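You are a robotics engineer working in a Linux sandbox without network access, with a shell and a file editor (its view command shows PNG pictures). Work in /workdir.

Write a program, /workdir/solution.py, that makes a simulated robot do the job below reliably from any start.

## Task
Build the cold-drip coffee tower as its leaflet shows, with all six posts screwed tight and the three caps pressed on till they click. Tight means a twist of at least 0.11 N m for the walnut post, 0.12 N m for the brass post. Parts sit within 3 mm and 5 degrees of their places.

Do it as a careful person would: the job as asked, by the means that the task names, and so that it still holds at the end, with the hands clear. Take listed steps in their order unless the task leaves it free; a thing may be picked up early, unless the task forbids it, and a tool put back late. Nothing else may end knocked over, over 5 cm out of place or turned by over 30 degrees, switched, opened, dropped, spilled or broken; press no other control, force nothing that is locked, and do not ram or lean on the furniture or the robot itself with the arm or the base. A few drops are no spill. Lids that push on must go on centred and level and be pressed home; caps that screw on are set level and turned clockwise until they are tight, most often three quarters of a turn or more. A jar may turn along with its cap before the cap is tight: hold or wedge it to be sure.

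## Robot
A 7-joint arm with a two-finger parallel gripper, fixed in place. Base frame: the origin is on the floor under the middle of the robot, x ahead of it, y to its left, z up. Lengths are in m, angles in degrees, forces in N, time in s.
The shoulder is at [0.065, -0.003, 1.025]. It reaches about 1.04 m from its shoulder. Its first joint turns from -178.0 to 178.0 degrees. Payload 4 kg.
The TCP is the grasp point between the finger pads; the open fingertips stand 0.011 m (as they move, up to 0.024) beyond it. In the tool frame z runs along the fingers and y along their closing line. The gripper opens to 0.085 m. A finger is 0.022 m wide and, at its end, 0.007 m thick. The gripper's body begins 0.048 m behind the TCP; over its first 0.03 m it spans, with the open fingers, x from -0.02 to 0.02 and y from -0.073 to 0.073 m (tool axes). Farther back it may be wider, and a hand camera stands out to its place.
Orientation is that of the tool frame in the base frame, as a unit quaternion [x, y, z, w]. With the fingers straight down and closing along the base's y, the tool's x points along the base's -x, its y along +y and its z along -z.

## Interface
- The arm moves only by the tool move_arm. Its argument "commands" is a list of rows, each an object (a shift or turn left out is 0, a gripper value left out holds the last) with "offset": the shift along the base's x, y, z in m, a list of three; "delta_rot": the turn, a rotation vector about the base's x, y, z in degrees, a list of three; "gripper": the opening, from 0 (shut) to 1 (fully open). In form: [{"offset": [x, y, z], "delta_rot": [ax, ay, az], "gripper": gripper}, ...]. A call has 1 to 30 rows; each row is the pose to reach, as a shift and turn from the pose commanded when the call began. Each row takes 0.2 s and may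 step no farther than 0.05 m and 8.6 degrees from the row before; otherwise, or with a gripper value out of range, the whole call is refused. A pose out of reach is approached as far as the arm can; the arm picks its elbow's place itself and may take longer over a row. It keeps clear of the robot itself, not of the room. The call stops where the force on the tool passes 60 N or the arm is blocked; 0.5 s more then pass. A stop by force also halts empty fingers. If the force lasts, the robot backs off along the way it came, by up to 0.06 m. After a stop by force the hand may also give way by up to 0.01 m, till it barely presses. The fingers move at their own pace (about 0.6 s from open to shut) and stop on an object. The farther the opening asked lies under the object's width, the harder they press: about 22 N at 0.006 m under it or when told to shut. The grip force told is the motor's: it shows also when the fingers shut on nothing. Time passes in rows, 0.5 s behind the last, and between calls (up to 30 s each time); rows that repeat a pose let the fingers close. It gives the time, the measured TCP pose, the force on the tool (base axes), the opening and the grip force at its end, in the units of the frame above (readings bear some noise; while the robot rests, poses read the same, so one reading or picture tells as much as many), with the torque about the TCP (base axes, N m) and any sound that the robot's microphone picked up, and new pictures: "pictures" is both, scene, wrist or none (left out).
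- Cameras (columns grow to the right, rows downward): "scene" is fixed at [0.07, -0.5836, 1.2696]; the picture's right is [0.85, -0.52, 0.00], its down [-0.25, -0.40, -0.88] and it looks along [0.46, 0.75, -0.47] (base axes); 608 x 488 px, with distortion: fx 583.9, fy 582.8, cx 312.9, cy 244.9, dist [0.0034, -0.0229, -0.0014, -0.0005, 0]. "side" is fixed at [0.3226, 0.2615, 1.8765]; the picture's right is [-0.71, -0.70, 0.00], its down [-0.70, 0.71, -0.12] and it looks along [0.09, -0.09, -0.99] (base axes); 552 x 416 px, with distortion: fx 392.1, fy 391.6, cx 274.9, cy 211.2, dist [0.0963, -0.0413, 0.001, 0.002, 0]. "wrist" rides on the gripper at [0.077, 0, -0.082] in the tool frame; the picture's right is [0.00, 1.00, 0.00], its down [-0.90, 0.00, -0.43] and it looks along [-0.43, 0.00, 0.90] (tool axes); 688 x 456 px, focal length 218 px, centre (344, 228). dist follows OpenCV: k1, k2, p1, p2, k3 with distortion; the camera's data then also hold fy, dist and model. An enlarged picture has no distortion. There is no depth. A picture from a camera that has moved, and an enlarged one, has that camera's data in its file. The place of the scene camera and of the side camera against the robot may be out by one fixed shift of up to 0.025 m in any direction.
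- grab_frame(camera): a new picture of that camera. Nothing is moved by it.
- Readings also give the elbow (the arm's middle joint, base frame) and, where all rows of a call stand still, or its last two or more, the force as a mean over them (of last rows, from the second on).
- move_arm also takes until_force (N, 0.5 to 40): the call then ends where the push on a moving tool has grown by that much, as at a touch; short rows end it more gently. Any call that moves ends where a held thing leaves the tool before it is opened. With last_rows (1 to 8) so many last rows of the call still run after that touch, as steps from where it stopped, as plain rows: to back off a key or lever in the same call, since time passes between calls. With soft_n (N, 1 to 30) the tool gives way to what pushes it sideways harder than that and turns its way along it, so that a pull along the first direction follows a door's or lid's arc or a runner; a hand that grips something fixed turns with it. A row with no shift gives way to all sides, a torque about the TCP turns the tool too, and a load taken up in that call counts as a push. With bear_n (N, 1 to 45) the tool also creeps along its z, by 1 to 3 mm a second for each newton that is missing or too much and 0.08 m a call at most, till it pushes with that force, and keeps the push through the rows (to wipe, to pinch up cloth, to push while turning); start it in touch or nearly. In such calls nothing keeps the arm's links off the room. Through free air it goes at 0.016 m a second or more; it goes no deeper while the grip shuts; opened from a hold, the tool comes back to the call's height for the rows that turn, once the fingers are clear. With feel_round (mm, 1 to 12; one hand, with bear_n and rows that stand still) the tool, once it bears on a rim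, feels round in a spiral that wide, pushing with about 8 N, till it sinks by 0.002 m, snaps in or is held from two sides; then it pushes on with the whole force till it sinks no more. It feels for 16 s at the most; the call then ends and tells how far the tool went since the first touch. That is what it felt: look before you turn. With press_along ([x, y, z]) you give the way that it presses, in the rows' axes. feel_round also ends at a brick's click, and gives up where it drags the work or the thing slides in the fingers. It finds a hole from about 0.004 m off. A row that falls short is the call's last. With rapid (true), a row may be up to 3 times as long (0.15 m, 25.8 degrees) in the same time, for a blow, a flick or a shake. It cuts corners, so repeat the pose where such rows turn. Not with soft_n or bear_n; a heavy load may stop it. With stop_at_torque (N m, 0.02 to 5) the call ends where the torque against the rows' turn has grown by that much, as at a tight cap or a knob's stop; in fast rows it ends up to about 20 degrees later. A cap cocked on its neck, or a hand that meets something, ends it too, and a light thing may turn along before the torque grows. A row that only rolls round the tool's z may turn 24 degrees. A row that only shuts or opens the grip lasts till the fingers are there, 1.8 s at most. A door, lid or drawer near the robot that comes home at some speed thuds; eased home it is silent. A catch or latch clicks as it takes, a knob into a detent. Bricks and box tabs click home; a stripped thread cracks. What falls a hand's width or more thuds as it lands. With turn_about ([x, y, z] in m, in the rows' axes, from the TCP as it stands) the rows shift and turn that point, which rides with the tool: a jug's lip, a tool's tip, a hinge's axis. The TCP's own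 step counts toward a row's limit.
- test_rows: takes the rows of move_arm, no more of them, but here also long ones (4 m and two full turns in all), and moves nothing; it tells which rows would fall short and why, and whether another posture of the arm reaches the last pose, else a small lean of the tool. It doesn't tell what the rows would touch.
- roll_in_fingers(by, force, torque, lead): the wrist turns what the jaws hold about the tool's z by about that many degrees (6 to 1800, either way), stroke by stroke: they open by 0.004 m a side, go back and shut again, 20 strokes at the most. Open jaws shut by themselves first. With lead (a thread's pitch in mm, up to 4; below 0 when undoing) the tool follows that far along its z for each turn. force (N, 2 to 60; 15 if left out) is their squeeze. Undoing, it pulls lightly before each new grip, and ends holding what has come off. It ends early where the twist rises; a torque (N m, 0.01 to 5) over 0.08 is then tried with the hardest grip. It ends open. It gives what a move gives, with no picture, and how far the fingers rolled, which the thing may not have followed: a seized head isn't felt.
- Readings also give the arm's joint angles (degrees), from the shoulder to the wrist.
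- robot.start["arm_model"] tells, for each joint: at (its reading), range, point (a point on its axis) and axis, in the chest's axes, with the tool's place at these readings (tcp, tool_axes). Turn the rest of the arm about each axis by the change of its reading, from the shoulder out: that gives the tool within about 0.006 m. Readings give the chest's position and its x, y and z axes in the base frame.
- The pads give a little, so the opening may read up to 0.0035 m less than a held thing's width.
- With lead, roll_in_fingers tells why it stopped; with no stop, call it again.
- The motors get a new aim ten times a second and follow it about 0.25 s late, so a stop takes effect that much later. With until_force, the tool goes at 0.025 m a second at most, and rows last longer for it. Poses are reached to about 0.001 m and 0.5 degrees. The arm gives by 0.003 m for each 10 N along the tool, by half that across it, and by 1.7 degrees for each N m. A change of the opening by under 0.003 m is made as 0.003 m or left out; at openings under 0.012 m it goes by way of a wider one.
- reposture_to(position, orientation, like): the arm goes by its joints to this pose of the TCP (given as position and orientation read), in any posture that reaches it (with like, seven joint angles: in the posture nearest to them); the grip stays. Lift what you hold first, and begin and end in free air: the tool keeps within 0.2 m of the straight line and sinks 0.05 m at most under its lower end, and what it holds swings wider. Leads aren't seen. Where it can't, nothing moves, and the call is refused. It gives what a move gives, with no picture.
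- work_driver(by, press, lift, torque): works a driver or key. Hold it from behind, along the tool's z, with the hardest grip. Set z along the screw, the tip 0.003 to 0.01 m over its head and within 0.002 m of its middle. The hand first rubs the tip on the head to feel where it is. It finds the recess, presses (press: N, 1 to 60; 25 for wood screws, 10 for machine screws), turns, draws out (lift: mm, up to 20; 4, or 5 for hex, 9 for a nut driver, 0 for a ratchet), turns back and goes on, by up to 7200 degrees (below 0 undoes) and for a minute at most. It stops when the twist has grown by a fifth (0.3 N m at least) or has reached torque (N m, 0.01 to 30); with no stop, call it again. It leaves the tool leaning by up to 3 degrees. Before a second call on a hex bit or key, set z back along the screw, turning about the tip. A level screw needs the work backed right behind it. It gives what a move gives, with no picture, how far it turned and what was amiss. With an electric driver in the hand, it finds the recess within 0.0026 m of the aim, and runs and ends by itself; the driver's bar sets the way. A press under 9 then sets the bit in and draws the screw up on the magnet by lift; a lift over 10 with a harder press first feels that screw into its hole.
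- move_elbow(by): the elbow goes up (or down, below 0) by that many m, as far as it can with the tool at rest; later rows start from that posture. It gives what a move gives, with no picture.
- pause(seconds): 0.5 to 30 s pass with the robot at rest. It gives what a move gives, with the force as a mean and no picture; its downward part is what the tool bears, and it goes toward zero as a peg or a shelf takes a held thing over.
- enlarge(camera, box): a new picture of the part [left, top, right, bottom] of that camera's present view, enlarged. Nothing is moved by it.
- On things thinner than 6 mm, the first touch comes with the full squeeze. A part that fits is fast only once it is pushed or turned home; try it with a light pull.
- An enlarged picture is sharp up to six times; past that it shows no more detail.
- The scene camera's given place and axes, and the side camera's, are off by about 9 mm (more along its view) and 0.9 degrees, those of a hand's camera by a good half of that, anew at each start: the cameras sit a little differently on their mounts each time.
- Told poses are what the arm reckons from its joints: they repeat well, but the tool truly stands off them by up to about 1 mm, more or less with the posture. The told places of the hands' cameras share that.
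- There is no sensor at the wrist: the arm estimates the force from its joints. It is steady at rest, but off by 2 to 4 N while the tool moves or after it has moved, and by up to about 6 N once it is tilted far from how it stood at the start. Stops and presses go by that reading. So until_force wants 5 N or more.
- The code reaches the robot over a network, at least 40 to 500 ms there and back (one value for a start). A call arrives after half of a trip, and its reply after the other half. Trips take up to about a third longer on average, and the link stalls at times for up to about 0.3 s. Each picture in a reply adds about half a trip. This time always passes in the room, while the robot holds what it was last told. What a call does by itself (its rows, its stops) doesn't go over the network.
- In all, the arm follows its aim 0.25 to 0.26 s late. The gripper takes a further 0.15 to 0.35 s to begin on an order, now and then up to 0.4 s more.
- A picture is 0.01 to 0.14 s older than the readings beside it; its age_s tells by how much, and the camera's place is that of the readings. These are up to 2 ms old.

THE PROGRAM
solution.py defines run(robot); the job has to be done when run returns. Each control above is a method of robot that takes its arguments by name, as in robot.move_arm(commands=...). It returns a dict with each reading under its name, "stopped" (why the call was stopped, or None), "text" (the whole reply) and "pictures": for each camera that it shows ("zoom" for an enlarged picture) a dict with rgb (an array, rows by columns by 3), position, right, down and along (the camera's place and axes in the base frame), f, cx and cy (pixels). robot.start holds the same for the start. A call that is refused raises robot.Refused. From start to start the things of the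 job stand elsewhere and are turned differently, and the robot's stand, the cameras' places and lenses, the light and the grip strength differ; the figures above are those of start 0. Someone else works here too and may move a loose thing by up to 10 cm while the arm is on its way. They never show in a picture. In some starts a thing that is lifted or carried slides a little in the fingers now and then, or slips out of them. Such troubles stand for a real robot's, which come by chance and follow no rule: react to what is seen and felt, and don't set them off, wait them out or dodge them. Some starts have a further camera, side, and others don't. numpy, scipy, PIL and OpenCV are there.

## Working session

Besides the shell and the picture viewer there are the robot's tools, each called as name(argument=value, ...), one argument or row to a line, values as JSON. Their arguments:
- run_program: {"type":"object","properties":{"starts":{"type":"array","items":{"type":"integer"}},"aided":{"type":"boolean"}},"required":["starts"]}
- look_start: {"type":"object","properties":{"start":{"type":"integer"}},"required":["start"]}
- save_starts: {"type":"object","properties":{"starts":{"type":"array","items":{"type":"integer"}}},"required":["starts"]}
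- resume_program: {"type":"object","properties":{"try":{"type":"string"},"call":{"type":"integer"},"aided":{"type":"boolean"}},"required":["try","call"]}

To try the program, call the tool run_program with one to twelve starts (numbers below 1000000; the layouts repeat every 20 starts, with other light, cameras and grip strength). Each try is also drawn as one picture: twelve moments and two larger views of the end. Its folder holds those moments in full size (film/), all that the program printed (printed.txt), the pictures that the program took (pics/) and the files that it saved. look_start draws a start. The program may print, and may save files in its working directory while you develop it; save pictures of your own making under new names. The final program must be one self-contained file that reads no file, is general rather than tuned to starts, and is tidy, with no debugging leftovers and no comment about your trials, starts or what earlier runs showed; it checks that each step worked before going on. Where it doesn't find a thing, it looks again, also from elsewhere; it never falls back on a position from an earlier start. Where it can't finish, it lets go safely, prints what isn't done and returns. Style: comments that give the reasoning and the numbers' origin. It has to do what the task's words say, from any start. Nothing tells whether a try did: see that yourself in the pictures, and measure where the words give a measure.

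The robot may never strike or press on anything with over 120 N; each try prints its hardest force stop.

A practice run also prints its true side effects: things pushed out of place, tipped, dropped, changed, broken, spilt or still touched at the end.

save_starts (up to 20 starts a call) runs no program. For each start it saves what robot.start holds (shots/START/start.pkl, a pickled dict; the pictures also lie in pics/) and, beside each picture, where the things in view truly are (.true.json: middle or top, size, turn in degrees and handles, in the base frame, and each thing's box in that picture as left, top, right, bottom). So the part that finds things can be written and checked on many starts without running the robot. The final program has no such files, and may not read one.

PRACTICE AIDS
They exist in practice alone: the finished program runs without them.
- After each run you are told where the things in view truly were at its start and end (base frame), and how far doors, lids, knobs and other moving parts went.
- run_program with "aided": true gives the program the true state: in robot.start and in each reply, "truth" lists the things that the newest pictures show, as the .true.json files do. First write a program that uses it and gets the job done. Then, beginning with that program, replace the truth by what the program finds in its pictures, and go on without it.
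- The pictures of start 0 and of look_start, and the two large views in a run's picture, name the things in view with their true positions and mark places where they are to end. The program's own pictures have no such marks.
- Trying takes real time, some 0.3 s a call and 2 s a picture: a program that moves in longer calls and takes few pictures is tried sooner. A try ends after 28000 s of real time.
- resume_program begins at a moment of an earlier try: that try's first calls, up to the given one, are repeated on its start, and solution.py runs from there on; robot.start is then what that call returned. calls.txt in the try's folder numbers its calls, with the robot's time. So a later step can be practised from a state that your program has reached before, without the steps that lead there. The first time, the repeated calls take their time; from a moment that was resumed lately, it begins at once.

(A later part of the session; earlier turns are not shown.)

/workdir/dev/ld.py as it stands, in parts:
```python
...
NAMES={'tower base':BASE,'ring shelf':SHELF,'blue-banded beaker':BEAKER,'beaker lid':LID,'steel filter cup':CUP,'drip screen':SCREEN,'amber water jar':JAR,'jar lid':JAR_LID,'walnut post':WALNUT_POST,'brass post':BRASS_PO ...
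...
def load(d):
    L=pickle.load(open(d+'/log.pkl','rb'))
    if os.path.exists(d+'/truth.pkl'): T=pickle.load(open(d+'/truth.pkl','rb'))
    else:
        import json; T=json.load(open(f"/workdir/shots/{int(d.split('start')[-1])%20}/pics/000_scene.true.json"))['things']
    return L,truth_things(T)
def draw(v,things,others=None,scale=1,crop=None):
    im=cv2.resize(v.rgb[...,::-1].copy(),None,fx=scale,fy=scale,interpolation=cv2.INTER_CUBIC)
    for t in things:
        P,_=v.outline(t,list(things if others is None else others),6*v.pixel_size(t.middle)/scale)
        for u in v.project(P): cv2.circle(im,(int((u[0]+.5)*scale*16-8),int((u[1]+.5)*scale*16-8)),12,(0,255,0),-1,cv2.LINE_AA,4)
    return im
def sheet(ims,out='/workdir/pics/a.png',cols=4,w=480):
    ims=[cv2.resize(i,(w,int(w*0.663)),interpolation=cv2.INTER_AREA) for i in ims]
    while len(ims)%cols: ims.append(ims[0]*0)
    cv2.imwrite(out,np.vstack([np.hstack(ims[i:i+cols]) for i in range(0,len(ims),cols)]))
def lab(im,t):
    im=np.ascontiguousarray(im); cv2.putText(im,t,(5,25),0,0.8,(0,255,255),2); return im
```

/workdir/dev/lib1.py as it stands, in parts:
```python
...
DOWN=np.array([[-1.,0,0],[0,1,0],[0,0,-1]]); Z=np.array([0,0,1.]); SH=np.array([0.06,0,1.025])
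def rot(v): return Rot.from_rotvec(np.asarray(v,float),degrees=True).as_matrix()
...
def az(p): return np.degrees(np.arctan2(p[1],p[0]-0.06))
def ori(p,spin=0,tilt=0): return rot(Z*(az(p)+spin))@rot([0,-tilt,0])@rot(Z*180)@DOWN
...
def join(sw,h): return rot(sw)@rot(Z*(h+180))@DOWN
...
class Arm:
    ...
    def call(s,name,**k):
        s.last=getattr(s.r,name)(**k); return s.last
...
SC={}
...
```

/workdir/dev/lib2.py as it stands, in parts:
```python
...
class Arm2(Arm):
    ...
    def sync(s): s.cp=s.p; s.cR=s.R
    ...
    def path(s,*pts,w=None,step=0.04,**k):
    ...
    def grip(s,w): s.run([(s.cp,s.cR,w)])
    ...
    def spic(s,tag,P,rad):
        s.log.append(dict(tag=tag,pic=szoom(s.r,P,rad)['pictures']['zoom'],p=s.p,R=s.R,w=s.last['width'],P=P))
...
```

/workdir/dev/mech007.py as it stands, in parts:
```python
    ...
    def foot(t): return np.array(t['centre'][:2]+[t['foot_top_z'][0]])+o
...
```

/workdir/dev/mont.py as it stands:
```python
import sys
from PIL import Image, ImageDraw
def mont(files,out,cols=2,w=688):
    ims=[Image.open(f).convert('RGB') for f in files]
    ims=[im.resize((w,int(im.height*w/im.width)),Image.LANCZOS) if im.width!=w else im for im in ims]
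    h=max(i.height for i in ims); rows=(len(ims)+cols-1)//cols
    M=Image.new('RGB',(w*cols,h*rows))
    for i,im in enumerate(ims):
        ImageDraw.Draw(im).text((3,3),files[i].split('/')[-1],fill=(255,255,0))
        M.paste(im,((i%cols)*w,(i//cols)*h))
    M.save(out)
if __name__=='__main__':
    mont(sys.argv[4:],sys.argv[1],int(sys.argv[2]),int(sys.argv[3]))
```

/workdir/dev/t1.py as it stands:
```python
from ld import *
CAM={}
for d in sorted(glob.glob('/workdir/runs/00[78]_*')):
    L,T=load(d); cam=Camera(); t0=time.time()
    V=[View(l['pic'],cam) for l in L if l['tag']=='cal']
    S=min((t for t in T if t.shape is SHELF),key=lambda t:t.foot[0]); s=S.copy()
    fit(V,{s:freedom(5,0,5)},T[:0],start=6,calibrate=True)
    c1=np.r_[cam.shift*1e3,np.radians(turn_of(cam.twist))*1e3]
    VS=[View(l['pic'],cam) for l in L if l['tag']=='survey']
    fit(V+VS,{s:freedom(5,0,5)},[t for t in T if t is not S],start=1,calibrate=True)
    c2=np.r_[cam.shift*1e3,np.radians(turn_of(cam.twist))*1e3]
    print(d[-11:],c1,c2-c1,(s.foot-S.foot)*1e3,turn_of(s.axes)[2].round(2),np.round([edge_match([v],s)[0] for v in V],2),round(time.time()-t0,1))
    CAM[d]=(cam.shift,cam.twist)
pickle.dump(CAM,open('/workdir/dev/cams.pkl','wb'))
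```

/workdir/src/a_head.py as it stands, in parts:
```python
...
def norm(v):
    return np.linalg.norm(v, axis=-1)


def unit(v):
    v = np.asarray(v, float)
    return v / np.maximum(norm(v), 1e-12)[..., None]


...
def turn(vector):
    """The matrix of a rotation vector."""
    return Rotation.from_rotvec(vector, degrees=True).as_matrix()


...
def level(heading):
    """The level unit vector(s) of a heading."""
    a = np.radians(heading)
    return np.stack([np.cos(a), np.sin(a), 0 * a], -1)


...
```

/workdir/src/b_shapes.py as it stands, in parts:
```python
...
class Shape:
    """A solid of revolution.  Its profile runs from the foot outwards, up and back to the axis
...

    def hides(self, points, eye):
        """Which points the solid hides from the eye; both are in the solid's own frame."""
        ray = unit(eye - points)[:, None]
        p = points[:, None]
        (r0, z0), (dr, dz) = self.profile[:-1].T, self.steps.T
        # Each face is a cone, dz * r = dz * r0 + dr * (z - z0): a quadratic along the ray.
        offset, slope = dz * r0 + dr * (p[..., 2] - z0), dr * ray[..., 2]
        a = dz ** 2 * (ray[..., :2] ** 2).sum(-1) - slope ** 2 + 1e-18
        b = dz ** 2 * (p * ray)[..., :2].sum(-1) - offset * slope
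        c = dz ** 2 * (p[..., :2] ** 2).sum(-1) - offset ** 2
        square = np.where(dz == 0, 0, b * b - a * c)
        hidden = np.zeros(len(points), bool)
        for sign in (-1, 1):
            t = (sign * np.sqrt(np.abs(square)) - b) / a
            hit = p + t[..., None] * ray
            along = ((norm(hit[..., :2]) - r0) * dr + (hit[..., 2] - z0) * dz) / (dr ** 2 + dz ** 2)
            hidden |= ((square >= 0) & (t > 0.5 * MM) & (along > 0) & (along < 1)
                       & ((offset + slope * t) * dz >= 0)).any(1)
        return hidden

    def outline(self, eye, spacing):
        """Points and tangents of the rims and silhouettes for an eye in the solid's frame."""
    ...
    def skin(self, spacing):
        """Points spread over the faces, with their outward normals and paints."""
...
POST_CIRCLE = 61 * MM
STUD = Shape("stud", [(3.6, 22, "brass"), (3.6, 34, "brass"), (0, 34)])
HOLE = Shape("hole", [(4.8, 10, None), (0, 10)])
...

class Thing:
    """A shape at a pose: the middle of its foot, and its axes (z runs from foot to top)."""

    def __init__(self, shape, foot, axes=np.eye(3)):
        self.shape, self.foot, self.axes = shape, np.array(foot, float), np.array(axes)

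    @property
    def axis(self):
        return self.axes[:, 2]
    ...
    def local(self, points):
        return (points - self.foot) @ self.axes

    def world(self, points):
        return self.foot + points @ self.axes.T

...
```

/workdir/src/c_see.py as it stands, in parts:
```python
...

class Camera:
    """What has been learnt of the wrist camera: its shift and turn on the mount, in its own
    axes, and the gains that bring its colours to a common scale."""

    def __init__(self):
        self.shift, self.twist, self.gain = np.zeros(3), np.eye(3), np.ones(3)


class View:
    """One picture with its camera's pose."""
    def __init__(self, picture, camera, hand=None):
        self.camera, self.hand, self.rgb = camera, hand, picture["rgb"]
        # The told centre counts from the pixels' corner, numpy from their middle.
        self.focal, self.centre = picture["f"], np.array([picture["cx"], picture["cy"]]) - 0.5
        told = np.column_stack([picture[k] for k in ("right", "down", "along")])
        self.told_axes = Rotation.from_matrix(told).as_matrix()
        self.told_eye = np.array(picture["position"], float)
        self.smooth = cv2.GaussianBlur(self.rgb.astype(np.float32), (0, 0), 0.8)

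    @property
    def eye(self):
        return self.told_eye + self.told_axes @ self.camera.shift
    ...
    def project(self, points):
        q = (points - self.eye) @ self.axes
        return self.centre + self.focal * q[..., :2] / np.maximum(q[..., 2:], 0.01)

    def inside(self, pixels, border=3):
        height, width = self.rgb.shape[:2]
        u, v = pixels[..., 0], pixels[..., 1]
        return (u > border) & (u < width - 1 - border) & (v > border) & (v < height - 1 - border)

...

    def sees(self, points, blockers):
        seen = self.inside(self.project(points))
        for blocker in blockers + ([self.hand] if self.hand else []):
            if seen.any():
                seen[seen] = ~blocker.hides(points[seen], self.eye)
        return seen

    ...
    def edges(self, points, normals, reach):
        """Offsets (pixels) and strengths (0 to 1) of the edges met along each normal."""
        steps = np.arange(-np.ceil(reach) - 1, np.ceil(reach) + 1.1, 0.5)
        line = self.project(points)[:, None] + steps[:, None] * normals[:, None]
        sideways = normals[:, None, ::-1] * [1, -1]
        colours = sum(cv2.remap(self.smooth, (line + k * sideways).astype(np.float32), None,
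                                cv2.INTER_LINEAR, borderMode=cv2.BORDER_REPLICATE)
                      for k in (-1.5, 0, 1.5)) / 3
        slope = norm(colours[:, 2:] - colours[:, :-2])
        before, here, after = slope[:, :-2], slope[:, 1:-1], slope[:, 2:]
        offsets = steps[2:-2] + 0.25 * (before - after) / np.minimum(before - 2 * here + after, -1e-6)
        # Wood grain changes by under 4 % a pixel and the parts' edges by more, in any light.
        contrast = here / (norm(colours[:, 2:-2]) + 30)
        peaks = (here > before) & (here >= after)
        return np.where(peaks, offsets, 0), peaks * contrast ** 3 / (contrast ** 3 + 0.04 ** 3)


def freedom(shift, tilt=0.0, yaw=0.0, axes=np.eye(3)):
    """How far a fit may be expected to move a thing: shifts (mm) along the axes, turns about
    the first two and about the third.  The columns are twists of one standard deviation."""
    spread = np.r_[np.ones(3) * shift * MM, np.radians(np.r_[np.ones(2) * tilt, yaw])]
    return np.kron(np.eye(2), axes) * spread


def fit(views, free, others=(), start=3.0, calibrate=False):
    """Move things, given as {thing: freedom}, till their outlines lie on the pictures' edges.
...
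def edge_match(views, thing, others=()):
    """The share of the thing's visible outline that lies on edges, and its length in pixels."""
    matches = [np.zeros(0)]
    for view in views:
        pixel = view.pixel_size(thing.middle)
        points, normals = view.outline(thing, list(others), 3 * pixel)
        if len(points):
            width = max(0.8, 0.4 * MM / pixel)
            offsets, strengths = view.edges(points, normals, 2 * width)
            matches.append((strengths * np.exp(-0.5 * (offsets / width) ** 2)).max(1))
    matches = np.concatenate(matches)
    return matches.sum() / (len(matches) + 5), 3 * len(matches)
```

```bash
cd /workdir; python3 - <<'E'
s=open('src/b_shapes.py').read()
a=s.index('STUD = Shape'); b=s.index('class Thing')
s=s[:a]+'''STUD = Shape("stud", [(3.5, 22, "brass"), (3.5, 34, "brass"), (0, 34)])
HOLE = Shape("hole", [(4.8, 10, None), (0, 10)])
BASE = Shape("base", [(0, 0, "wood"), (84.8, 0, "wood"), (84.8, 19.5, "wood"), (83.6, 22, "wood"),
                      (33.7, 22, "brass"), (33.7, 26, "brass"), (29.7, 26, "brass"),
                      (29.7, 22, "wood"), (0, 22)], trio=STUD)
SHELF = Shape("shelf", [(26.05, 0, "wood"), (76.8, 0, "wood"), (76.8, 10, "wood"),
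                        (26.05, 10, "wood"), (26.05, 0)], trio=HOLE)
BEAKER = Shape("beaker", [(0, 0, "glass"), (29, 0, "glass"), (29, 30, "blue"), (29, 43.5, "glass"),
                          (29, 70, "glass"), (25.9, 70, "glass"), (25.9, 5, "glass"), (0, 5)])
LID = Shape("beaker lid", [(10.8, 0, "blue"), (25, 0, "blue"), (25, 7, "blue"), (29, 7, "blue"),
                           (29, 17, "blue"), (10.8, 17, None), (10.8, 0)])
CUP = Shape("filter cup", [(0, 0, "steel"), (24.9, 0, "steel"), (24.9, 25, "steel"),
                           (31, 25, "steel"), (31, 29, "steel"), (24.9, 29, "steel"),
                           (24.9, 70, "steel"), (22, 70, "steel"), (22, 5, "steel"), (0, 5)])
SCREEN = Shape("drip screen", [(0, 0, "white"), (21.1, 0, "white"), (21.1, 4, "white"),
                               (5.9, 4, "white"), (5.9, 82.5, "white"), (0, 82.5)])
JAR = Shape("jar", [(0, 0, "brass"), (14, 0, "brass"), (14, 16, "amber"), (25, 29, "amber"),
                    (25, 40, "brass"), (31, 40, "brass"), (31, 43.5, "brass"), (27.9, 43.5, "amber"),
                    (27.9, 95, "amber"), (25.1, 95, "amber"), (25.1, 43.5, "amber"), (0, 43.5)])
JAR_LID = Shape("jar lid", [(0, 0, "wood"), (24.5, 0, "wood"), (24.5, 7, "wood"), (28.9, 7, "wood"),
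                            (28.9, 15, "wood"), (26.9, 17.5, "wood"), (8, 17.5, "brass"),
                            (8, 30.5, "brass"), (0, 31.5)])
WALNUT_POST = Shape("walnut post", [(0, 0, "wood"), (11.7, 0, "wood"), (11.7, 108, "wood"),
                                    (3.5, 108, "brass"), (3.5, 130.5, "brass"), (0, 130.5)])
BRASS_POST = Shape("brass post", [(0, 0, "brass"), (8.65, 0, "brass"), (8.65, 105, "brass"),
                                  (3.4, 105, "brass"), (3.4, 123, "brass"), (0, 123)])
CAP = Shape("cap", [(0, 12, "black"), (4.2, 12, "black"), (4.2, 0, "black"), (9.35, 0, "black"),
                    (9.35, 12, "black"), (8.6, 15.5, "black"), (6.6, 18.3, "black"),
                    (3.6, 20, "black"), (0, 20)])


'''+s[b:]
open('src/b_shapes.py','w').write(s)
E
cat start0/pics/000_scene.json | head -c 600; echo; ls start0 start0/pics; cd dev; python3 t1.py | awk '{print $1,$(NF-8),$(NF-7),$(NF-6),$(NF-5)}' | tr '\n' ';'
cat > t4.py <<'E'
from ld import *
CAM=pickle.load(open('cams.pkl','rb'))
C={}
for d in sorted(CAM):
    L,T=load(d); cam=Camera(); cam.shift,cam.twist=CAM[d]
    VS=[View(l['pic'],cam) for l in L if l['tag']=='survey']; VN=[View(l['pic'],cam) for l in L if l['tag'].startswith(('near','pre'))]
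    G=np.stack(np.meshgrid(np.arange(.4,.8,.01),np.arange(-.2,.6,.01),[.75]),-1).reshape(-1,3)
    def samp(v,P):
        u=v.project(P); u=u[v.inside(u)].round().astype(int); return v.smooth[u[:,1],u[:,0]]
    c=np.concatenate([samp(v,G) for v in VS]); wood=c[(c[:,0]>1.2*c[:,2])]; m=np.median(wood,0); g=np.array([120,84,64])/m
    print(d[-2:],m,end=' ')
    C.setdefault('table',[]).append(wood[::10]*g); C.setdefault('grey',[]).append(c[(c[:,0]<1.1*c[:,2])][::5]*g)
    for t in T:
        if t.ttilt: continue
        fit([v for v in VS if v.inside(v.project(t.middle))],{t:freedom(2,0,1)},T,start=2)
        P,N,pa=t.shape.skin(t.shape.size/15); P=t.world(P)
        for v in VS:
            ok=v.sees(P,T)&((N*unit(v.eye-P)).sum(1)>.35)
            for p in set(pa[ok])-{None}: C.setdefault(t.shape.name+':'+p,[]).append(samp(v,P[ok&(pa==p)])*g)
print()
for k,c in C.items():
    c=np.concatenate(c)+8; q=[5,20,50,80,95]
    print(f'{k:20s}',len(c),'R/G',np.percentile(np.log(c[:,0]/c[:,1]),q),'G/B',np.percentile(np.log(c[:,1]/c[:,2]),q),'G',np.percentile(np.log(c[:,1]/92),q))
E
python3 t4.py
```

```text
{"position": [0.07, -0.5836, 1.2696], "right": [0.8514, -0.5246, 0.0], "down": [-0.2478, -0.4022, -0.8814], "along": [0.4623, 0.7504, -0.4724], "f": 583.9, "cx": 312.9, "cy": 244.9, "fy": 582.8, "dist": [0.0034, -0.0229, -0.0014, -0.0005, 0], "model": "radial", "age_s": 0.092}
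start0:
pics

start0/pics:
000_scene.json
000_scene.png
000_side.json
000_side.png
000_wrist.json
000_wrist.png
/007_start0 0.77 0.48 -0.31] 0.03;007_start14 [-0.91 -0.57 -0.68] 0.13;007_start18 [-1.05 -1.11 -0.56] -0.19;/007_start5 0.21 -0.4 -0.74] 0.04;008_start21 0.45 -1.03] 0.0 [0.7;008_start22 -0.85 -0.93] 0.0 [0.71;008_start23 [-0.56 -0.66 -0.84] -0.08;008_start26 0.32 0.9 -1.47] 0.06;008_start28 0.83 -1.41 -0.86] -0.07;008_start30 [-0.71 0.61 -0.84] -0.1;008_start32 1.03 0.68 -1.27] -0.13;008_start33 1.13 -1.09 -0.99] 0.03;008_start35 0.32 -0.42 -1.05] 0.07;008_start36 [-0.88 0.27 -1.71] 0.03;008_start37 -0.8 -0.72] 0.08 [0.82;008_start39 [-0.06 0.34 -1.39] -0.06;t0 [112.91  81.16  61.05] 14 [127.17  94.04  71.53] 18 [101.78  75.34  56.06] t5 [116.23  79.88  56.49] 21 [92.8  66.21 48.75] 22 [76.58 57.72 43.57] 23 [94.39 65.14 44.12] 26 [95.12 70.81 51.92] 28 [120.9   88.03  66.56] 30 [182.4  126.94  90.45] 32 [97.82 71.24 53.18] 33 [113.94  86.07  66.54] 35 [124.39  88.35  60.92] 36 [87.51 66.35 49.57] 37 [115.16  80.88  56.97] 39 [114.05  84.23  64.07] 
table                15135 R/G [0.19 0.29 0.33 0.36 0.39] G/B [0.09 0.17 0.23 0.28 0.51] G [-0.5  -0.24  0.    0.22  0.49]
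grey                 12268 R/G [-0.02 -0.    0.01  0.03  0.06] G/B [-0.07 -0.04 -0.    0.01  0.03] G [-0.18  0.19  0.46  0.66  0.82]
base:wood            15518 R/G [0.27 0.31 0.33 0.35 0.38] G/B [0.14 0.18 0.22 0.26 0.31] G [-0.34 -0.12  0.01  0.11  0.24]
base:brass           1842 R/G [0.11 0.25 0.3  0.34 0.41] G/B [0.27 0.5  0.58 0.66 0.75] G [-0.48 -0.12  0.06  0.38  0.85]
shelf:wood           22297 R/G [0.23 0.29 0.33 0.36 0.38] G/B [0.09 0.16 0.22 0.26 0.29] G [-0.37 -0.16  0.01  0.15  0.34]
beaker:glass         5508 R/G [-0.09 -0.07 -0.03  0.01  0.06] G/B [-0.1  -0.07 -0.03 -0.01  0.02] G [0.24 0.53 0.82 0.97 1.06]
beaker lid:blue      7727 R/G [-0.48 -0.45 -0.39 -0.3  -0.21] G/B [-0.53 -0.5  -0.45 -0.4  -0.32] G [0.14 0.29 0.35 0.41 0.52]
filter cup:steel     9605 R/G [0.01 0.04 0.07 0.1  0.13] G/B [-0.05 -0.02  0.02  0.05  0.08] G [-0.6  -0.39 -0.1   0.24  0.71]
drip screen:white    2328 R/G [-0.    0.03  0.06  0.07  0.09] G/B [-0.07 -0.03  0.02  0.04  0.06] G [0.47 0.74 0.98 1.08 1.17]
jar:amber            5076 R/G [0.17 0.28 0.32 0.37 0.41] G/B [0.21 0.38 0.55 0.69 0.78] G [0.07 0.29 0.55 0.67 0.77]
jar:brass            1088 R/G [0.1  0.18 0.24 0.29 0.32] G/B [0.15 0.31 0.5  0.61 0.72] G [-0.05  0.1   0.29  0.51  0.88]
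jar lid:wood         8047 R/G [0.15 0.23 0.31 0.35 0.38] G/B [0.04 0.11 0.19 0.26 0.32] G [-0.61 -0.27 -0.01  0.18  0.4 ]
jar lid:brass        1020 R/G [0.09 0.23 0.29 0.35 0.54] G/B [0.23 0.47 0.64 0.75 0.99] G [-0.87 -0.18  0.16  0.51  0.9 ]
walnut post:wood     2559 R/G [0.21 0.28 0.33 0.37 0.39] G/B [0.12 0.18 0.25 0.3  0.36] G [-0.51 -0.28 -0.04  0.12  0.24]
walnut post:brass    1002 R/G [0.08 0.15 0.28 0.32 0.35] G/B [0.12 0.32 0.58 0.69 0.77] G [0.04 0.15 0.28 0.64 0.97]
brass post:brass     2227 R/G [0.13 0.19 0.24 0.3  0.34] G/B [0.26 0.45 0.6  0.71 0.81] G [-0.17 -0.04  0.12  0.3   0.72]
cap:black            18667 R/G [0.   0.02 0.04 0.09 0.21] G/B [-0.08 -0.05 -0.02  0.01  0.11] G [-1.01 -0.62 -0.33 -0.01  0.24]
beaker:blue          437 R/G [-0.45 -0.42 -0.33 -0.26 -0.17] G/B [-0.5  -0.47 -0.42 -0.33 -0.23] G [-0.56 -0.3   0.06  0.27  0.48]
```

```bash
cd /workdir; python3 - <<'E'
s=open('src/b_shapes.py').read()
s=s.replace('''    def hides(self, points, eye):
        """Which points the solid''','''    def depth(self, tilt):
        """How far the lowest point lies under the middle at this tilt."""
        r, z = self.profile.T
        a = np.radians(tilt)
        return (r * np.sin(a) - (z - self.height / 2) * np.cos(a)).max()

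    def resting_tilts(self):
        """The tilts at which it can lie on a flat top: there its centre of mass, taken to be a
        little under or over the middle, is lower than at any tilt within 8 degrees."""
        tilts = np.arange(181)
        found = set()
        for centre in (-0.15, 0.05):
            heights = [self.depth(t) + centre * self.height * np.cos(np.radians(t)) for t in tilts]
            found |= {t for t in tilts if heights[t] == min(heights[max(0, t - 8):t + 9])}
        return sorted(found)

    def hides(self, points, eye):
        """Which points the solid''')
s=s.replace('''    def hides(self, points, eye):
        hidden = np.zeros''','''    def distance(self, points):
        """How far points are from the thing, taken as solid (negative inside)."""
        q = self.local(points)
        r, z = norm(q[..., :2])[..., None], q[..., 2:]
        (r0, z0), (dr, dz) = self.shape.profile[:-1].T, self.shape.steps.T
        out, along = r - np.maximum(r0, r0 + dr), np.abs(z - z0 - dz / 2) - dz / 2
        each = np.hypot(np.maximum(out, 0), np.maximum(along, 0)) + np.minimum(np.maximum(out, along), 0)
        return each[..., dz > 0].min(-1)

    def hides(self, points, eye):
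        hidden = np.zeros''')
open('src/b_shapes.py','w').write(s)
s=open('src/c_see.py').read()
s=s.replace('''class Camera:''','''# Each paint's log(red / green), log(green / blue) and log(green) against the table's wood, as
# middle and half-width of the range that it takes from shadow to highlight.
WOOD_COLOUR = np.array([120.0, 84.0, 64.0])
PAINTS = {"wood": ((0.31, 0.22, 0.0), (0.11, 0.14, 0.8)),
          "brass": ((0.24, 0.68, 0.2), (0.18, 0.3, 0.9)),
          "amber": ((0.3, 0.58, 0.55), (0.15, 0.28, 0.45)),
          "blue": ((-0.37, -0.43, 0.1), (0.22, 0.22, 0.8)),
          "glass": ((-0.04, -0.04, 0.85), (0.11, 0.09, 0.5)),
          "white": ((0.04, 0.01, 1.0), (0.1, 0.11, 0.45)),
          "steel": ((0.06, 0.01, -0.1), (0.11, 0.11, 0.75)),
          "black": ((0.04, -0.02, -0.6), (0.13, 0.12, 0.75)),
          "grey": ((0.02, 0.0, 0.5), (0.1, 0.12, 0.9))}


def edge_strength(slope, colour):
    """Wood grain changes by under 4 % a pixel and the parts' edges by more, in any light."""
    contrast = (slope / (norm(colour) + 30)) ** 3
    return contrast / (contrast + 0.04 ** 3)


class Camera:''')
s=s.replace('''        # Wood grain changes by under 4 % a pixel and the parts' edges by more, in any light.
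        contrast = here / (norm(colours[:, 2:-2]) + 30)
''','')
s=s.replace("peaks * contrast ** 3 / (contrast ** 3 + 0.04 ** 3)","peaks * edge_strength(here, colours[:, 2:-2])")
s=s.replace('''(0, 0), 0.8)

''','''(0, 0), 0.8)
        self.maps = {}

''')
s=s.replace('''    def sees(self''','''    def read(self, image, points, layer=...):
        """The image's values where the points show, and which of them are in the picture."""
        pixels = self.project(points)
        inside = self.inside(pixels)
        u, v = np.moveaxis((pixels + 0.5).astype(int) * inside[..., None], -1, 0)
        return image[v, u, layer], inside

    def paint_map(self, paint):
        """How like the paint each pixel is, from 0 to 1."""
        if paint not in self.maps:
            red, green, blue = np.moveaxis(np.log(self.smooth * self.camera.gain + 8), -1, 0)
            colour = np.dstack([red - green, green - blue, green - np.log(WOOD_COLOUR[1] + 8)])
            middle, half = PAINTS[paint]
            self.maps[paint] = (1 / (1 + (((colour - middle) / half) ** 2).sum(-1) ** 3)).astype("f2")
        return self.maps[paint]

    def edge_map(self):
        """How strong an edge there is within a pixel or two, for eight directions of its normal."""
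        if "edges" not in self.maps:
            dv, du = np.gradient(self.smooth, axis=(0, 1))
            steepest = np.hypot(norm(du), norm(dv)) + 1e-6
            layers = []
            for c, s, _ in level(np.arange(8) * 22.5).astype(np.float32):
                slope = norm(c * du + s * dv)
                layer = edge_strength(slope, self.smooth) * (slope / steepest) ** 8
                layers.append(cv2.GaussianBlur(cv2.dilate(layer, np.ones((2, 2))), (0, 0), 0.7))
            self.maps["edges"] = np.dstack(layers).astype("f2")
        return self.maps["edges"]

    def faces(self, thing, others, spacing):
        """Points on the thing's visible faces, sorted by paint."""
        points, normals, paints = thing.shape.skin(spacing)
        points, normals = thing.world(points), normals @ thing.axes.T
        seen = (normals * unit(self.eye - points)).sum(1) > 0.3
        seen[seen] = self.sees(points[seen], [thing] + [o for o in others if o is not thing])
        return {paint: points[seen & (paints == paint)] for paint in PAINTS if paint in paints[seen]}

    def sees(self''')
s=s.replace('''        seen = self.inside(self.project(points))
        for blocker''','''        seen = np.ones(len(points), bool)
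        for blocker''')
s=s.replace('''        peaks = (here > before) & (here >= after)
''','''        peaks = (here > before) & (here >= after) & self.inside(line[:, 2:-2])
''')
s=s.replace('''            matches.append((strengths * np.exp(-0.5 * (offsets / width) ** 2)).max(1))''','''            best = (strengths * np.exp(-0.5 * (offsets / width) ** 2)).max(1)
            matches.append(best[view.inside(view.project(points))])''')
s+='''
def paint_match(views, thing, others=()):
    """How well the thing's faces have their paints; the paint that agrees least counts most."""
    likeness = {}
    for view in views:
        for paint, points in view.faces(thing, others, thing.shape.size / 25).items():
            values, inside = view.read(view.paint_map(paint), points)
            likeness.setdefault(paint, []).extend(values[inside].astype(float))
    shares = [np.mean(values) for values in likeness.values() if len(values) >= 5] or [0]
    return (np.mean(shares) + min(shares)) / 2


def match(views, thing, others=()):
    """How well a thing explains the pictures, from 0 to 1."""
    return edge_match(views, thing, others)[0] * np.sqrt(paint_match(views, thing, others))


def scan(views, model, spots):
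    """A rough match of the model when it is shifted by each of many spots.

    Within a tile of 8 cm a thing looks much the same, so one template serves for a tile."""
    paint_sum, edge_sum, weight = np.zeros((3, len(spots)))
    tile_of = np.unique(np.floor(spots[:, :2] / 0.08) @ [1, 1000], return_inverse=True)[1]
    for tile in range(tile_of.max(initial=-1) + 1):
        index = np.flatnonzero(tile_of == tile)
        centre = spots[index].mean(0)
        thing = Thing(model.shape, model.foot + centre, model.axes)
        near = [v for v in views if v.inside(v.project(thing.middle), -20)]
        for view in near:
            shifts = spots[index, None] - centre
            shares = []
            for paint, points in view.faces(thing, [], model.shape.size / 8).items():
                values, inside = view.read(view.paint_map(paint), points[::1 + len(points) // 8] + shifts)
                shares.append((values * inside).sum(1) / (inside.sum(1) + 0.1))
            seen = view.inside(view.project(thing.middle + shifts[:, 0]))
            paint_sum[index] += seen * np.mean(shares or [0], 0) * np.sqrt(np.min(shares or [0], 0) + 0.05)
            weight[index] += seen
        index = index[paint_sum[index] > 0.25 * weight[index]]
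        for view in near if len(index) else []:
            points, normals = view.outline(thing, [], model.shape.size / 16)
            layers = np.round(np.degrees(np.arctan2(*normals.T[::-1])) / 22.5).astype(int) % 8
            shifts = spots[index, None] - centre
            values, inside = view.read(view.edge_map(), points + shifts, layers)
            seen = view.inside(view.project(thing.middle + shifts[:, 0]))
            edge_sum[index] += seen * (values * inside).sum(1, float) / (inside.sum(1) + 5)
    return edge_sum / (weight + 0.3) * np.sqrt(paint_sum / (weight + 0.01))


def overlaps(thing, others):
    """Whether the thing reaches well into one of the others, so that both cannot be true."""
    core = thing.middle + 0.6 * (thing.world(thing.shape.skin(thing.shape.size / 6)[0]) - thing.middle)
    return any((other.distance(core) < 0).mean() > 0.15 for other in others)


def search(views, shape, count, spots, others, tilts=(0,)):
    """Up to `count` things of a shape that rest on one of the spots, best first, as pairs of
    match and thing."""
    rough = []
    for tilt in tilts:
        slim = 360 * shape.height / shape.size / 15
        for heading in np.arange(0, 360, 360 / max(8, int(slim))) if 0 < tilt < 180 else [0]:
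            axes = turn(level(heading + 90) * tilt)
            model = Thing(shape, UP * shape.depth(tilt) - axes[:, 2] * shape.height / 2, axes)
            scores = scan(views, model, spots)
            for _ in range(2 * count + 4):
                best = scores.argmax()
                rough.append((scores[best], Thing(shape, model.foot + spots[best], axes)))
                scores[norm((spots - spots[best])[:, :2]) < shape.radius] = 0
    fine = []
    for score, thing in sorted(rough, key=lambda pair: -pair[0]):
        if score > 0.08 and len(fine) < 2 * count + 2 * len(tilts) and not overlaps(thing, others):
            near = [v for v in views if v.inside(v.project(thing.middle))]
            if shape.trio:
                thing = max((Thing(shape, thing.foot, thing.axes @ turn(UP * yaw)) for yaw in range(-60, 60, 3)),
                            key=lambda t: edge_match(near, t, others)[0])
            fit(near, {thing: freedom(4, 5, 3, thing.axes)}, others, start=4)
            fine.append((match(near, thing, others), thing))
    found = []
    for score, thing in sorted(fine, key=lambda pair: -pair[0]):
        if len(found) < count and not overlaps(thing, list(others) + [t for _, t in found]):
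            found.append((score, thing))
    return found

'''
open('src/c_see.py','w').write(s)
E
cd dev; cat >> ld.py <<'E'
def setup(d,cal=True):
    L,T=load(d); cam=Camera()
    if cal: cam.shift,cam.twist=pickle.load(open('/workdir/dev/cams.pkl','rb'))[d]
    VS=[View(l['pic'],cam) for l in L if l['tag']=='survey']
    G=np.stack(np.meshgrid(np.arange(.4,.8,.01),np.arange(-.2,.6,.01),[.75]),-1).reshape(-1,3)
    c=np.concatenate([a[b] for a,b in (v.read(v.smooth,G) for v in VS)]); cam.gain=WOOD_COLOUR/np.median(c[(c[:,0]>1.2*c[:,2])],0)
    return L,T,cam,VS
def grid(step,zs,x=(.32,.9),y=(-.36,.76)): return np.stack(np.meshgrid(np.arange(*x,step),np.arange(*y,step),zs),-1).reshape(-1,3)
E
cat > t5.py <<'E'
from ld import *
print({s.name:s.resting_tilts() for s in NAMES.values()}) if len(sys.argv)<2 else 0
for d in sorted(glob.glob('/workdir/runs/008_*'))[slice(*map(int,sys.argv[1:] or [0,2]))]:
    L,T,cam,VS=setup(d); K=[]; out=[]; t0=time.time()
    for sh,n in ((BASE,1),(SHELF,2),(JAR,1),(BEAKER,1),(LID,1),(CUP,1),(SCREEN,1),(JAR_LID,1),(WALNUT_POST,3),(BRASS_POST,3),(CAP,3)):
        t1=time.time()
        F=search(VS,sh,n+1,grid(.004,.75+np.array([0,.008,.016])),K); s=''
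        for sc,t in F:
            e=min(((t.middle-u.centre)*1e3 for u in T if u.shape is sh),key=norm)
            s+=f' {sc:.2f}'+(f'({norm(e):.0f},{t.tilt:.0f}°)' if norm(e)<15 else '?')
        K+=[t for _,t in F[:n]]; out.append(sh.name[:6]+s)
    print(d[-2:],round(time.time()-t0),' | '.join(out),flush=True)
    pickle.dump([(t.shape.name,t.foot,t.axes) for t in K],open(d+'/found.pkl','wb'))
E
python3 t5.py
```

```text
{'base': [np.int64(0), np.int64(90), np.int64(180)], 'shelf': [np.int64(0), np.int64(180)], 'beaker': [np.int64(0), np.int64(90), np.int64(180)], 'beaker lid': [np.int64(0), np.int64(90), np.int64(180)], 'filter cup': [np.int64(0), np.int64(76), np.int64(98), np.int64(180)], 'drip screen': [np.int64(0), np.int64(101), np.int64(180)], 'jar': [np.int64(0), np.int64(67), np.int64(93), np.int64(180)], 'jar lid': [np.int64(0), np.int64(90), np.int64(146), np.int64(173)], 'walnut post': [np.int64(0), np.int64(90)], 'brass post': [np.int64(0), np.int64(90)], 'cap': [np.int64(0), np.int64(90), np.int64(102), np.int64(125), np.int64(151), np.int64(180)]}
21 27 base 0.56(4,1°) | shelf 0.66(2,0°) 0.64(1,0°) 0.19? | jar 0.47(1,0°) | beaker 0.65(1,2°) 0.08? | beaker 0.72(1,2°) | filter 0.47(1,0°) 0.30? | drip s 0.73(0,1°) 0.23? | jar li 0.52(2,1°) 0.11? | walnut 0.48(2,0°) 0.48(1,1°) 0.46(1,0°) 0.24? | brass  0.63(1,0°) 0.62(1,0°) 0.60? 0.18? | cap 0.80? 0.77(1,1°) 0.54(1,2°) 0.29?
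22 23 base 0.56(4,1°) 0.09? | shelf 0.68(2,0°) 0.68(2,1°) 0.21? | jar 0.55(1,0°) | beaker 0.70(1,1°) 0.13? | beaker 0.77(1,1°) | filter 0.53(2,0°) 0.34? | drip s 0.71(2,1°) 0.30? | jar li 0.53(2,1°) 0.12? | walnut 0.57(1,0°) 0.52(1,0°) 0.50(1,0°) 0.28? | brass  0.70? 0.68(1,0°) 0.65(1,0°) | cap 0.79? 0.72(1,1°) 0.52(1,0°) 0.31?
```

```bash
cd /workdir/dev; (OMP_NUM_THREADS=1 python3 t5.py 2 7 > /tmp/o1.txt &  OMP_NUM_THREADS=1 python3 t5.py 7 12 > /tmp/o2.txt; wait); cat /tmp/o1.txt /tmp/o2.txt | sed 's/,[012]°//g; s/([012])//g; s/0\././g'; ls ../runs/007_start5/pics | wc -l
```

```text
23 27 base .53(5) | shelf .72 .66 .20? | jar .50 .12? | beaker .59 .09? | beaker .75 | filter .55 .21? | drip s .70 .28? | jar li .55 .11? | walnut .57 .57 .55 .22? | brass  .63? .63 .60 .30? | cap .75 .72? .72 .31?
26 26 base .51(4) | shelf .62 .61 .22? | jar .46 | beaker .55 .12? | beaker .70 | filter .44 .35? | drip s .70 .21? | jar li .49 .11? | walnut .49 .48 .42 .19? | brass  .62 .62? .62 | cap .76 .72? .58(6) .27?
28 36 base .55(5) | shelf .67 .63 .17? | jar .49 | beaker .66(3,11°) .10? | beaker .76(3) | filter .52(3) .38? | drip s .63 .29? | jar li .47(3) .12? | walnut .56 .53 .50 .18? | brass  .67 .66 .59? .50? | cap .76(3) .75? .57 .32?
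30 31 base .50(4) | shelf .65 .60 .20? | jar .11? | beaker .38 .10? | beaker .68 | filter .50 .34? | drip s .17? .16? | jar li .44 | walnut .46 .44 .44 .15? | brass  .55 .51 .50? .48? | cap .78 .68? .57 .28?
32 24 base .59(5) | shelf .73 .71 .24? | jar .59 | beaker .64 .28? | beaker .84 | filter .56 .38? | drip s .74 .33? | jar li .57 .14? | walnut .57 .55 .54 .24? | brass  .66 .65 .62? .48? | cap .78? .68 .47(7,3°) .36?
33 23 base .47(5) | shelf .61 .57 .19? | jar .40 | beaker .41 .08? | beaker .66 | filter .39 .32? | drip s .58 .17? | jar li .42 .11? | walnut .46 .45(3) .41 .21? | brass  .62 .57 .55? .12? | cap .72? .71(3) .42 .39?
35 32 base .57(4) | shelf .73 .68 .21? | jar .50 .14? | beaker .66 .13? | beaker .77 | filter .57 .27? | drip s .56 .21? | jar li .53 .12? | walnut .57 .56 .53 .22? | brass  .62? .60 .59 .16? | cap .80? .79 .69 .36?
36 27 base .58(5) .11? | shelf .73 .70 .22? | jar .58 | beaker .65(4) .18? | beaker .76 | filter .53 .25? | drip s .74 .29? | jar li .53 .13? | walnut .56 .52 .24? .22? | brass  .72 .69 .68? | cap .82? .79 .53 .34?
37 24 base .51(5) | shelf .69 .64 .17? | jar .44 .09? | beaker .66 .07? | beaker .74 | filter .52 .28? | drip s .64 .18? | jar li .39 | walnut .55 .53 .51 .19? | brass  .61? .60 .56 .16? | cap .76 .73? .46 .31?
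39 23 base .58(5) | shelf .70 .68 .19? | jar .53 .09? | beaker .65(0,7°) .10? | beaker .83 | filter .55 .35? | drip s .67 .32? | jar li .50 .13? | walnut .59 .58 .55 .22? | brass  .68 .67 .62? .53? | cap .82? .79 .57 .41?
144
```

```bash
cd /workdir; python3 dev/mont.py pics/a.png 3 600 runs/007_start5/film/03_90s.png runs/007_start5/film/06_187s.png runs/007_start5/film/08_357s.png; python3 -c "
from PIL import Image; print(Image.open('runs/007_start5/film/03_90s.png').size)"
```

```text
(640, 400)
```

View /workdir/pics/a.png

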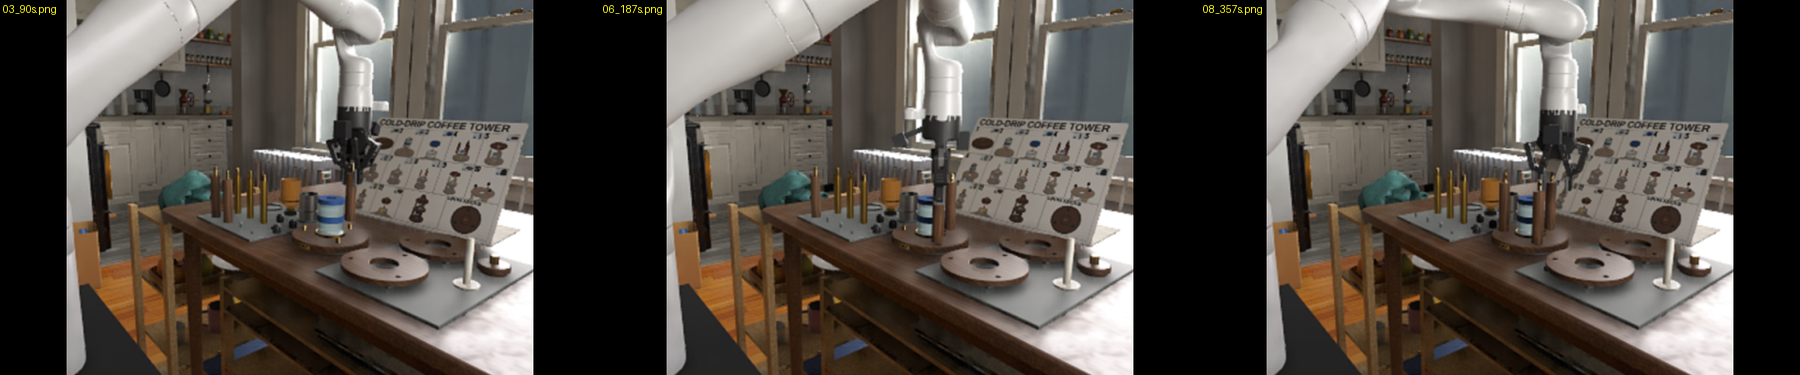

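```bash
cd /workdir; python3 - <<'E'
s=open('src/c_see.py').read()
a=s.index('            red, green, blue = np.moveaxis'); b=s.index('        return self.maps[paint]')
s=s[:a]+'''            middle, half = PAINTS[paint]
            own = np.log(WOOD_COLOUR[1] + 8) + middle[2] + np.array([middle[0], 0, -middle[1]])
            logs = np.log(self.smooth * self.camera.gain + 8)
            # A burnt-out channel may be as bright as the paint would have it.
            brighter = np.maximum((logs - own).max(-1, keepdims=True), 0)
            red, green, blue = np.moveaxis(np.where(self.smooth > 245, own + brighter, logs), -1, 0)
            colour = np.dstack([red - green, green - blue, green - np.log(WOOD_COLOUR[1] + 8)])
            self.maps[paint] = (1 / (1 + (((colour - middle) / half) ** 2).sum(-1) ** 3)).astype("f2")
'''+s[b:]
open('src/c_see.py','w').write(s)
E
cd dev; cat >> ld.py <<'E'
SH={s.name:s for s in NAMES.values()}
def found(d): return [Thing(SH[n],f,a) for n,f,a in pickle.load(open(d+'/found.pkl','rb'))]
def crop(v,t,K,r=40,sc=4):
    u=(v.project(t.middle)*sc).astype(int); im=np.pad(draw(v,[t],K,sc),((r*sc*3,)*2,(r*sc*3,)*2,(0,0))); u=u+r*sc*3
    return im[u[1]-r*sc:u[1]+r*sc,u[0]-int(r*sc*1.5):u[0]+int(r*sc*1.5)]
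E
cat > t6.py <<'E'
from ld import *
ims=[]
for s,sh,n in ((33,CAP,4),(39,CAP,4),(39,BRASS_POST,4),(36,WALNUT_POST,3),(30,SCREEN,1),(30,JAR,1)):
    d=f'/workdir/runs/008_start{s}'; L,T,cam,VS=setup(d); K=[t for t in found(d) if t.shape is not sh]
    F=search(VS,sh,n,grid(.004,.75+np.array([0,.008,.016])),K)
    show=F[2:] if s==33 else F[-1:]
    if s==36: show=[(0,t) for t in T if t.shape is sh and t.foot[1]>.55]
    for sc,t in show:
        V=[v for v in VS if v.inside(v.project(t.middle))]
        print(s,sh.name,round(sc,2),t.foot*1e3,round(t.tilt),len(V),round(edge_match(V,t,K)[0],2),round(paint_match(V,t,K),2))
        for v in V[:2]: ims.append(lab(crop(v,t,K,20 if sh is CAP else 60),f'{s}'))
sheet(ims,cols=5,w=340)
E
python3 t6.py
```

```text
33 cap 0.42 [688.37 257.58 749.97] 1 6 0.55 0.6
33 cap 0.39 [520.11 398.4  745.38] 1 5 0.42 0.86
39 cap 0.41 [ 321.4  -182.56  765.63] 0 1 0.42 0.93
39 brass post 0.53 [ 323.29 -233.17  749.72] 2 1 0.63 0.7
36 walnut post 0 [415. 565. 758.] 0 4 0.53 0.76
30 drip screen 0.33 [ 629.45 -212.9   757.43] 0 4 0.35 0.85
30 jar 0.34 [685.51 320.28 757.48] 1 5 0.5 0.45
```

View /workdir/pics/a.png

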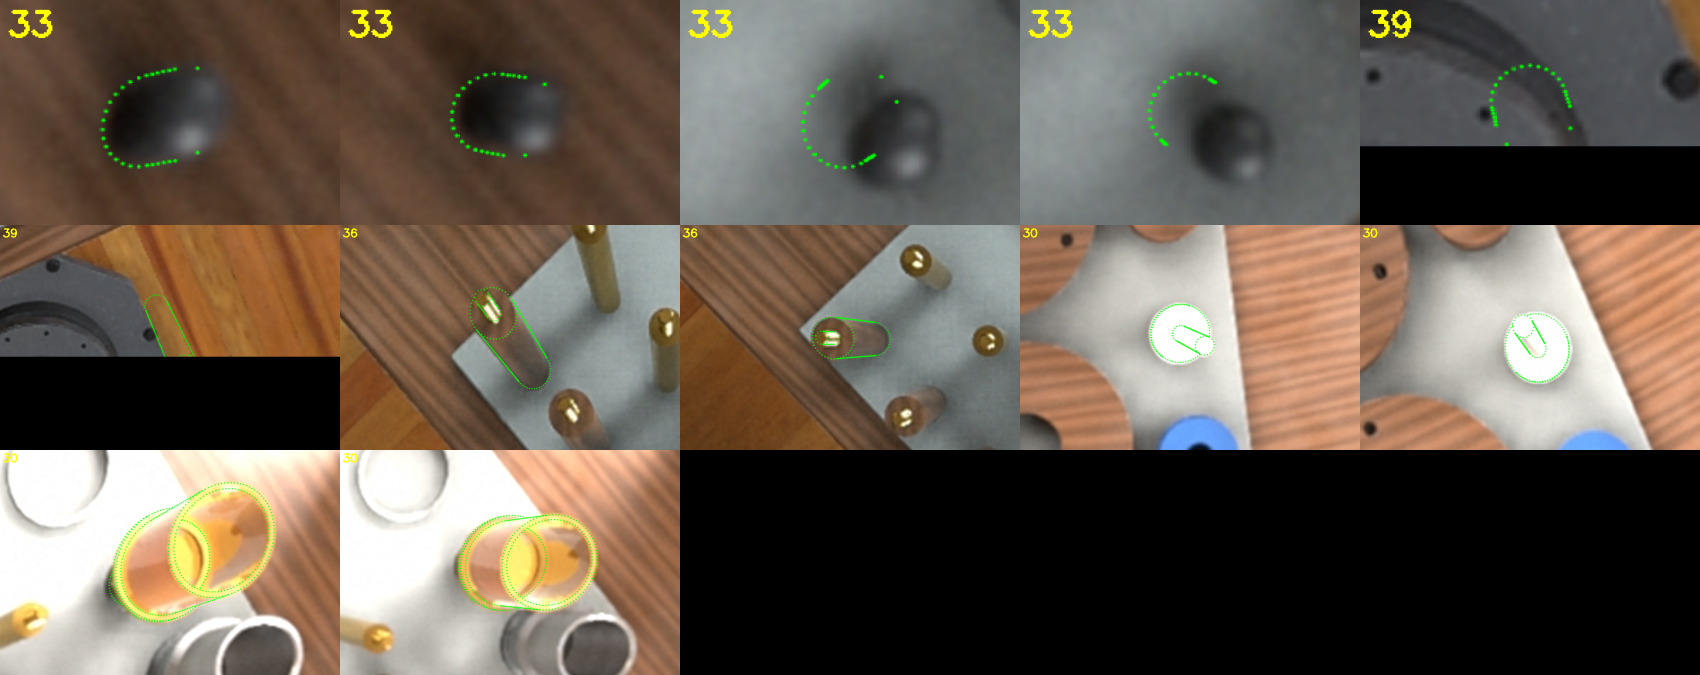

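```bash
cd /workdir; grep -hE "^(probe|steps)" runs/007_start{5,14,18,0}/printed.txt | cut -c1-330 | head -9; grep -hE "^\[roll" runs/007_start{5,18}/printed.txt | grep -oE "j=\[[^]]*\]|'fingers rolled.*" | tr '\n' ' '; echo; python3 - <<'E'
import json
print(sorted({tuple(t['centre'][:2]) for s in range(20) for t in json.load(open(f'/workdir/shots/{s}/pics/000_scene.true.json'))['things'] if t['name']=='tower base'}))
E
```

```text
steps 0.06 [(98, -0.03), (86, 0.01), (74, 0.06), (62, 0.09), (50, 0.07), (38, 0.06), (26, 0.07), (14, 0.07), (2, 0.07), (-10, 0.15), (-22, 0.05), (-34, 0.14), (-46, 0.19), (-58, 0.29)]
probe [0.02, 0.05, 0.09, 0.08, 0.09, 0.1]
steps 0.01 [(98, 0.06), (86, 0.02), (74, 0.04), (62, 0.08), (50, 0.11), (38, 0.05), (26, 0.06), (14, 0.07), (2, 0.1), (-10, 0.09), (-22, 0.21), (-34, 0.18), (-46, 0.06), (-58, 0.21), (-70, 0.14), (-82, 0.09), (-94, 0.15), (-106, 0.09), (-118, 0.22)]
steps -0.06 [(98, 0.0), (86, -0.02), (74, -0.12), (62, 0.03), (50, -0.05), (38, -0.06), (26, -0.15), (14, -0.13), (2, 0.01), (-10, 0.01), (-22, -0.12), (-34, -0.15), (-46, -0.04), (-58, 0.11), (-70, 0.22)]
probe [-0.06, -0.2, 0.03, -0.03, -0.06, -0.13]
steps -0.05 [(98, -0.12), (86, -0.03), (74, 0.03), (62, -0.13), (50, -0.08), (38, 0.0), (26, 0.1), (14, -0.06), (2, -0.05), (-10, -0.11), (-22, 0.04), (-34, -0.09), (-46, -0.14), (-58, -0.14), (-70, 0.05), (-82, -0.12), (-94, 0.07), (-106, -0.08), (-118, -0.09), (-130, -0.03)]
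steps -0.21 [(98, -0.04), (86, -0.35), (74, -0.12), (62, -0.13), (50, -0.15), (38, -0.27), (26, -0.26), (14, -0.1), (2, -0.1), (-10, -0.11), (-22, -0.25), (-34, -0.06), (-46, -0.11), (-58, -0.08), (-70, -0.02), (-82, 0.08)]
probe [-0.04, -0.19, -0.15, -0.08, -0.19, -0.24]
steps -0.27 [(98, -0.21), (86, -0.24), (74, -0.25), (62, -0.41), (50, -0.28), (38, -0.09), (26, -0.18), (14, -0.14), (2, -0.33), (-10, -0.22), (-22, -0.07), (-34, -0.05)]
j=[-12  43 -30  82  23  62 -13] 'fingers rolled': 172.0, 'strokes': 3} j=[  38   45   40   80  -30   65 -167] 'fingers rolled': 910.0, 'strokes': 6} j=[-10  36 -28  70  16  78 -32] 'fingers rolled': 176.0, 'strokes': 3} j=[  0  40 -33  65  20  81   3] 'fingers rolled': 291.0, 'strokes': 4} j=[-14  35 -39 101  27  54 -17] 'fingers rolled': 172.0, 'strokes': 3} j=[  60   42   57   97  -39   63 -175] 'fingers rolled': 930.0, 'strokes': 6} j=[-67  21 -57 105  21  65   5] 'fingers rolled': 0.0, 'strokes': 0} j=[ -2  31 -44  84  22  74 -19] 'fingers rolled': 175.0, 'strokes': 3} 
[(0.52, 0.1), (0.52, 0.15), (0.52, 0.2), (0.52, 0.25), (0.52, 0.3), (0.57, 0.1), (0.57, 0.15), (0.57, 0.2), (0.57, 0.25), (0.62, 0.1), (0.62, 0.15), (0.62, 0.2)]
```

```bash
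cd /workdir; cat > solution.py <<'E'
import sys,os,traceback; sys.path.insert(0,'/workdir/dev')
from lib2 import *
def run(robot):
    a=Arm2(robot); SC.update(robot.start['pictures'])
    c=np.array(SC['scene']['position']); p=np.array([0.42,-0.03,0.96]); h=np.degrees(np.arctan2(*(p-c)[1::-1]))
    a.call('reposture_to',position=p.tolist(),orientation=Rot.from_matrix(ori(p)).as_quat().tolist(),like=[az(p),15,0,85,0,80,0]); a.sync()
    for hd,w in ((h-90,0.032),(h,0.032),(h,0.075)):
        a.path((p,rot(Z*(hd+180))@DOWN),w=w); a.grip(w); a.spic('hand',p+Z*0.09,0.14)
    pickle.dump(a.log,open('log.pkl','wb'))
E
```

```text
(no output)
```

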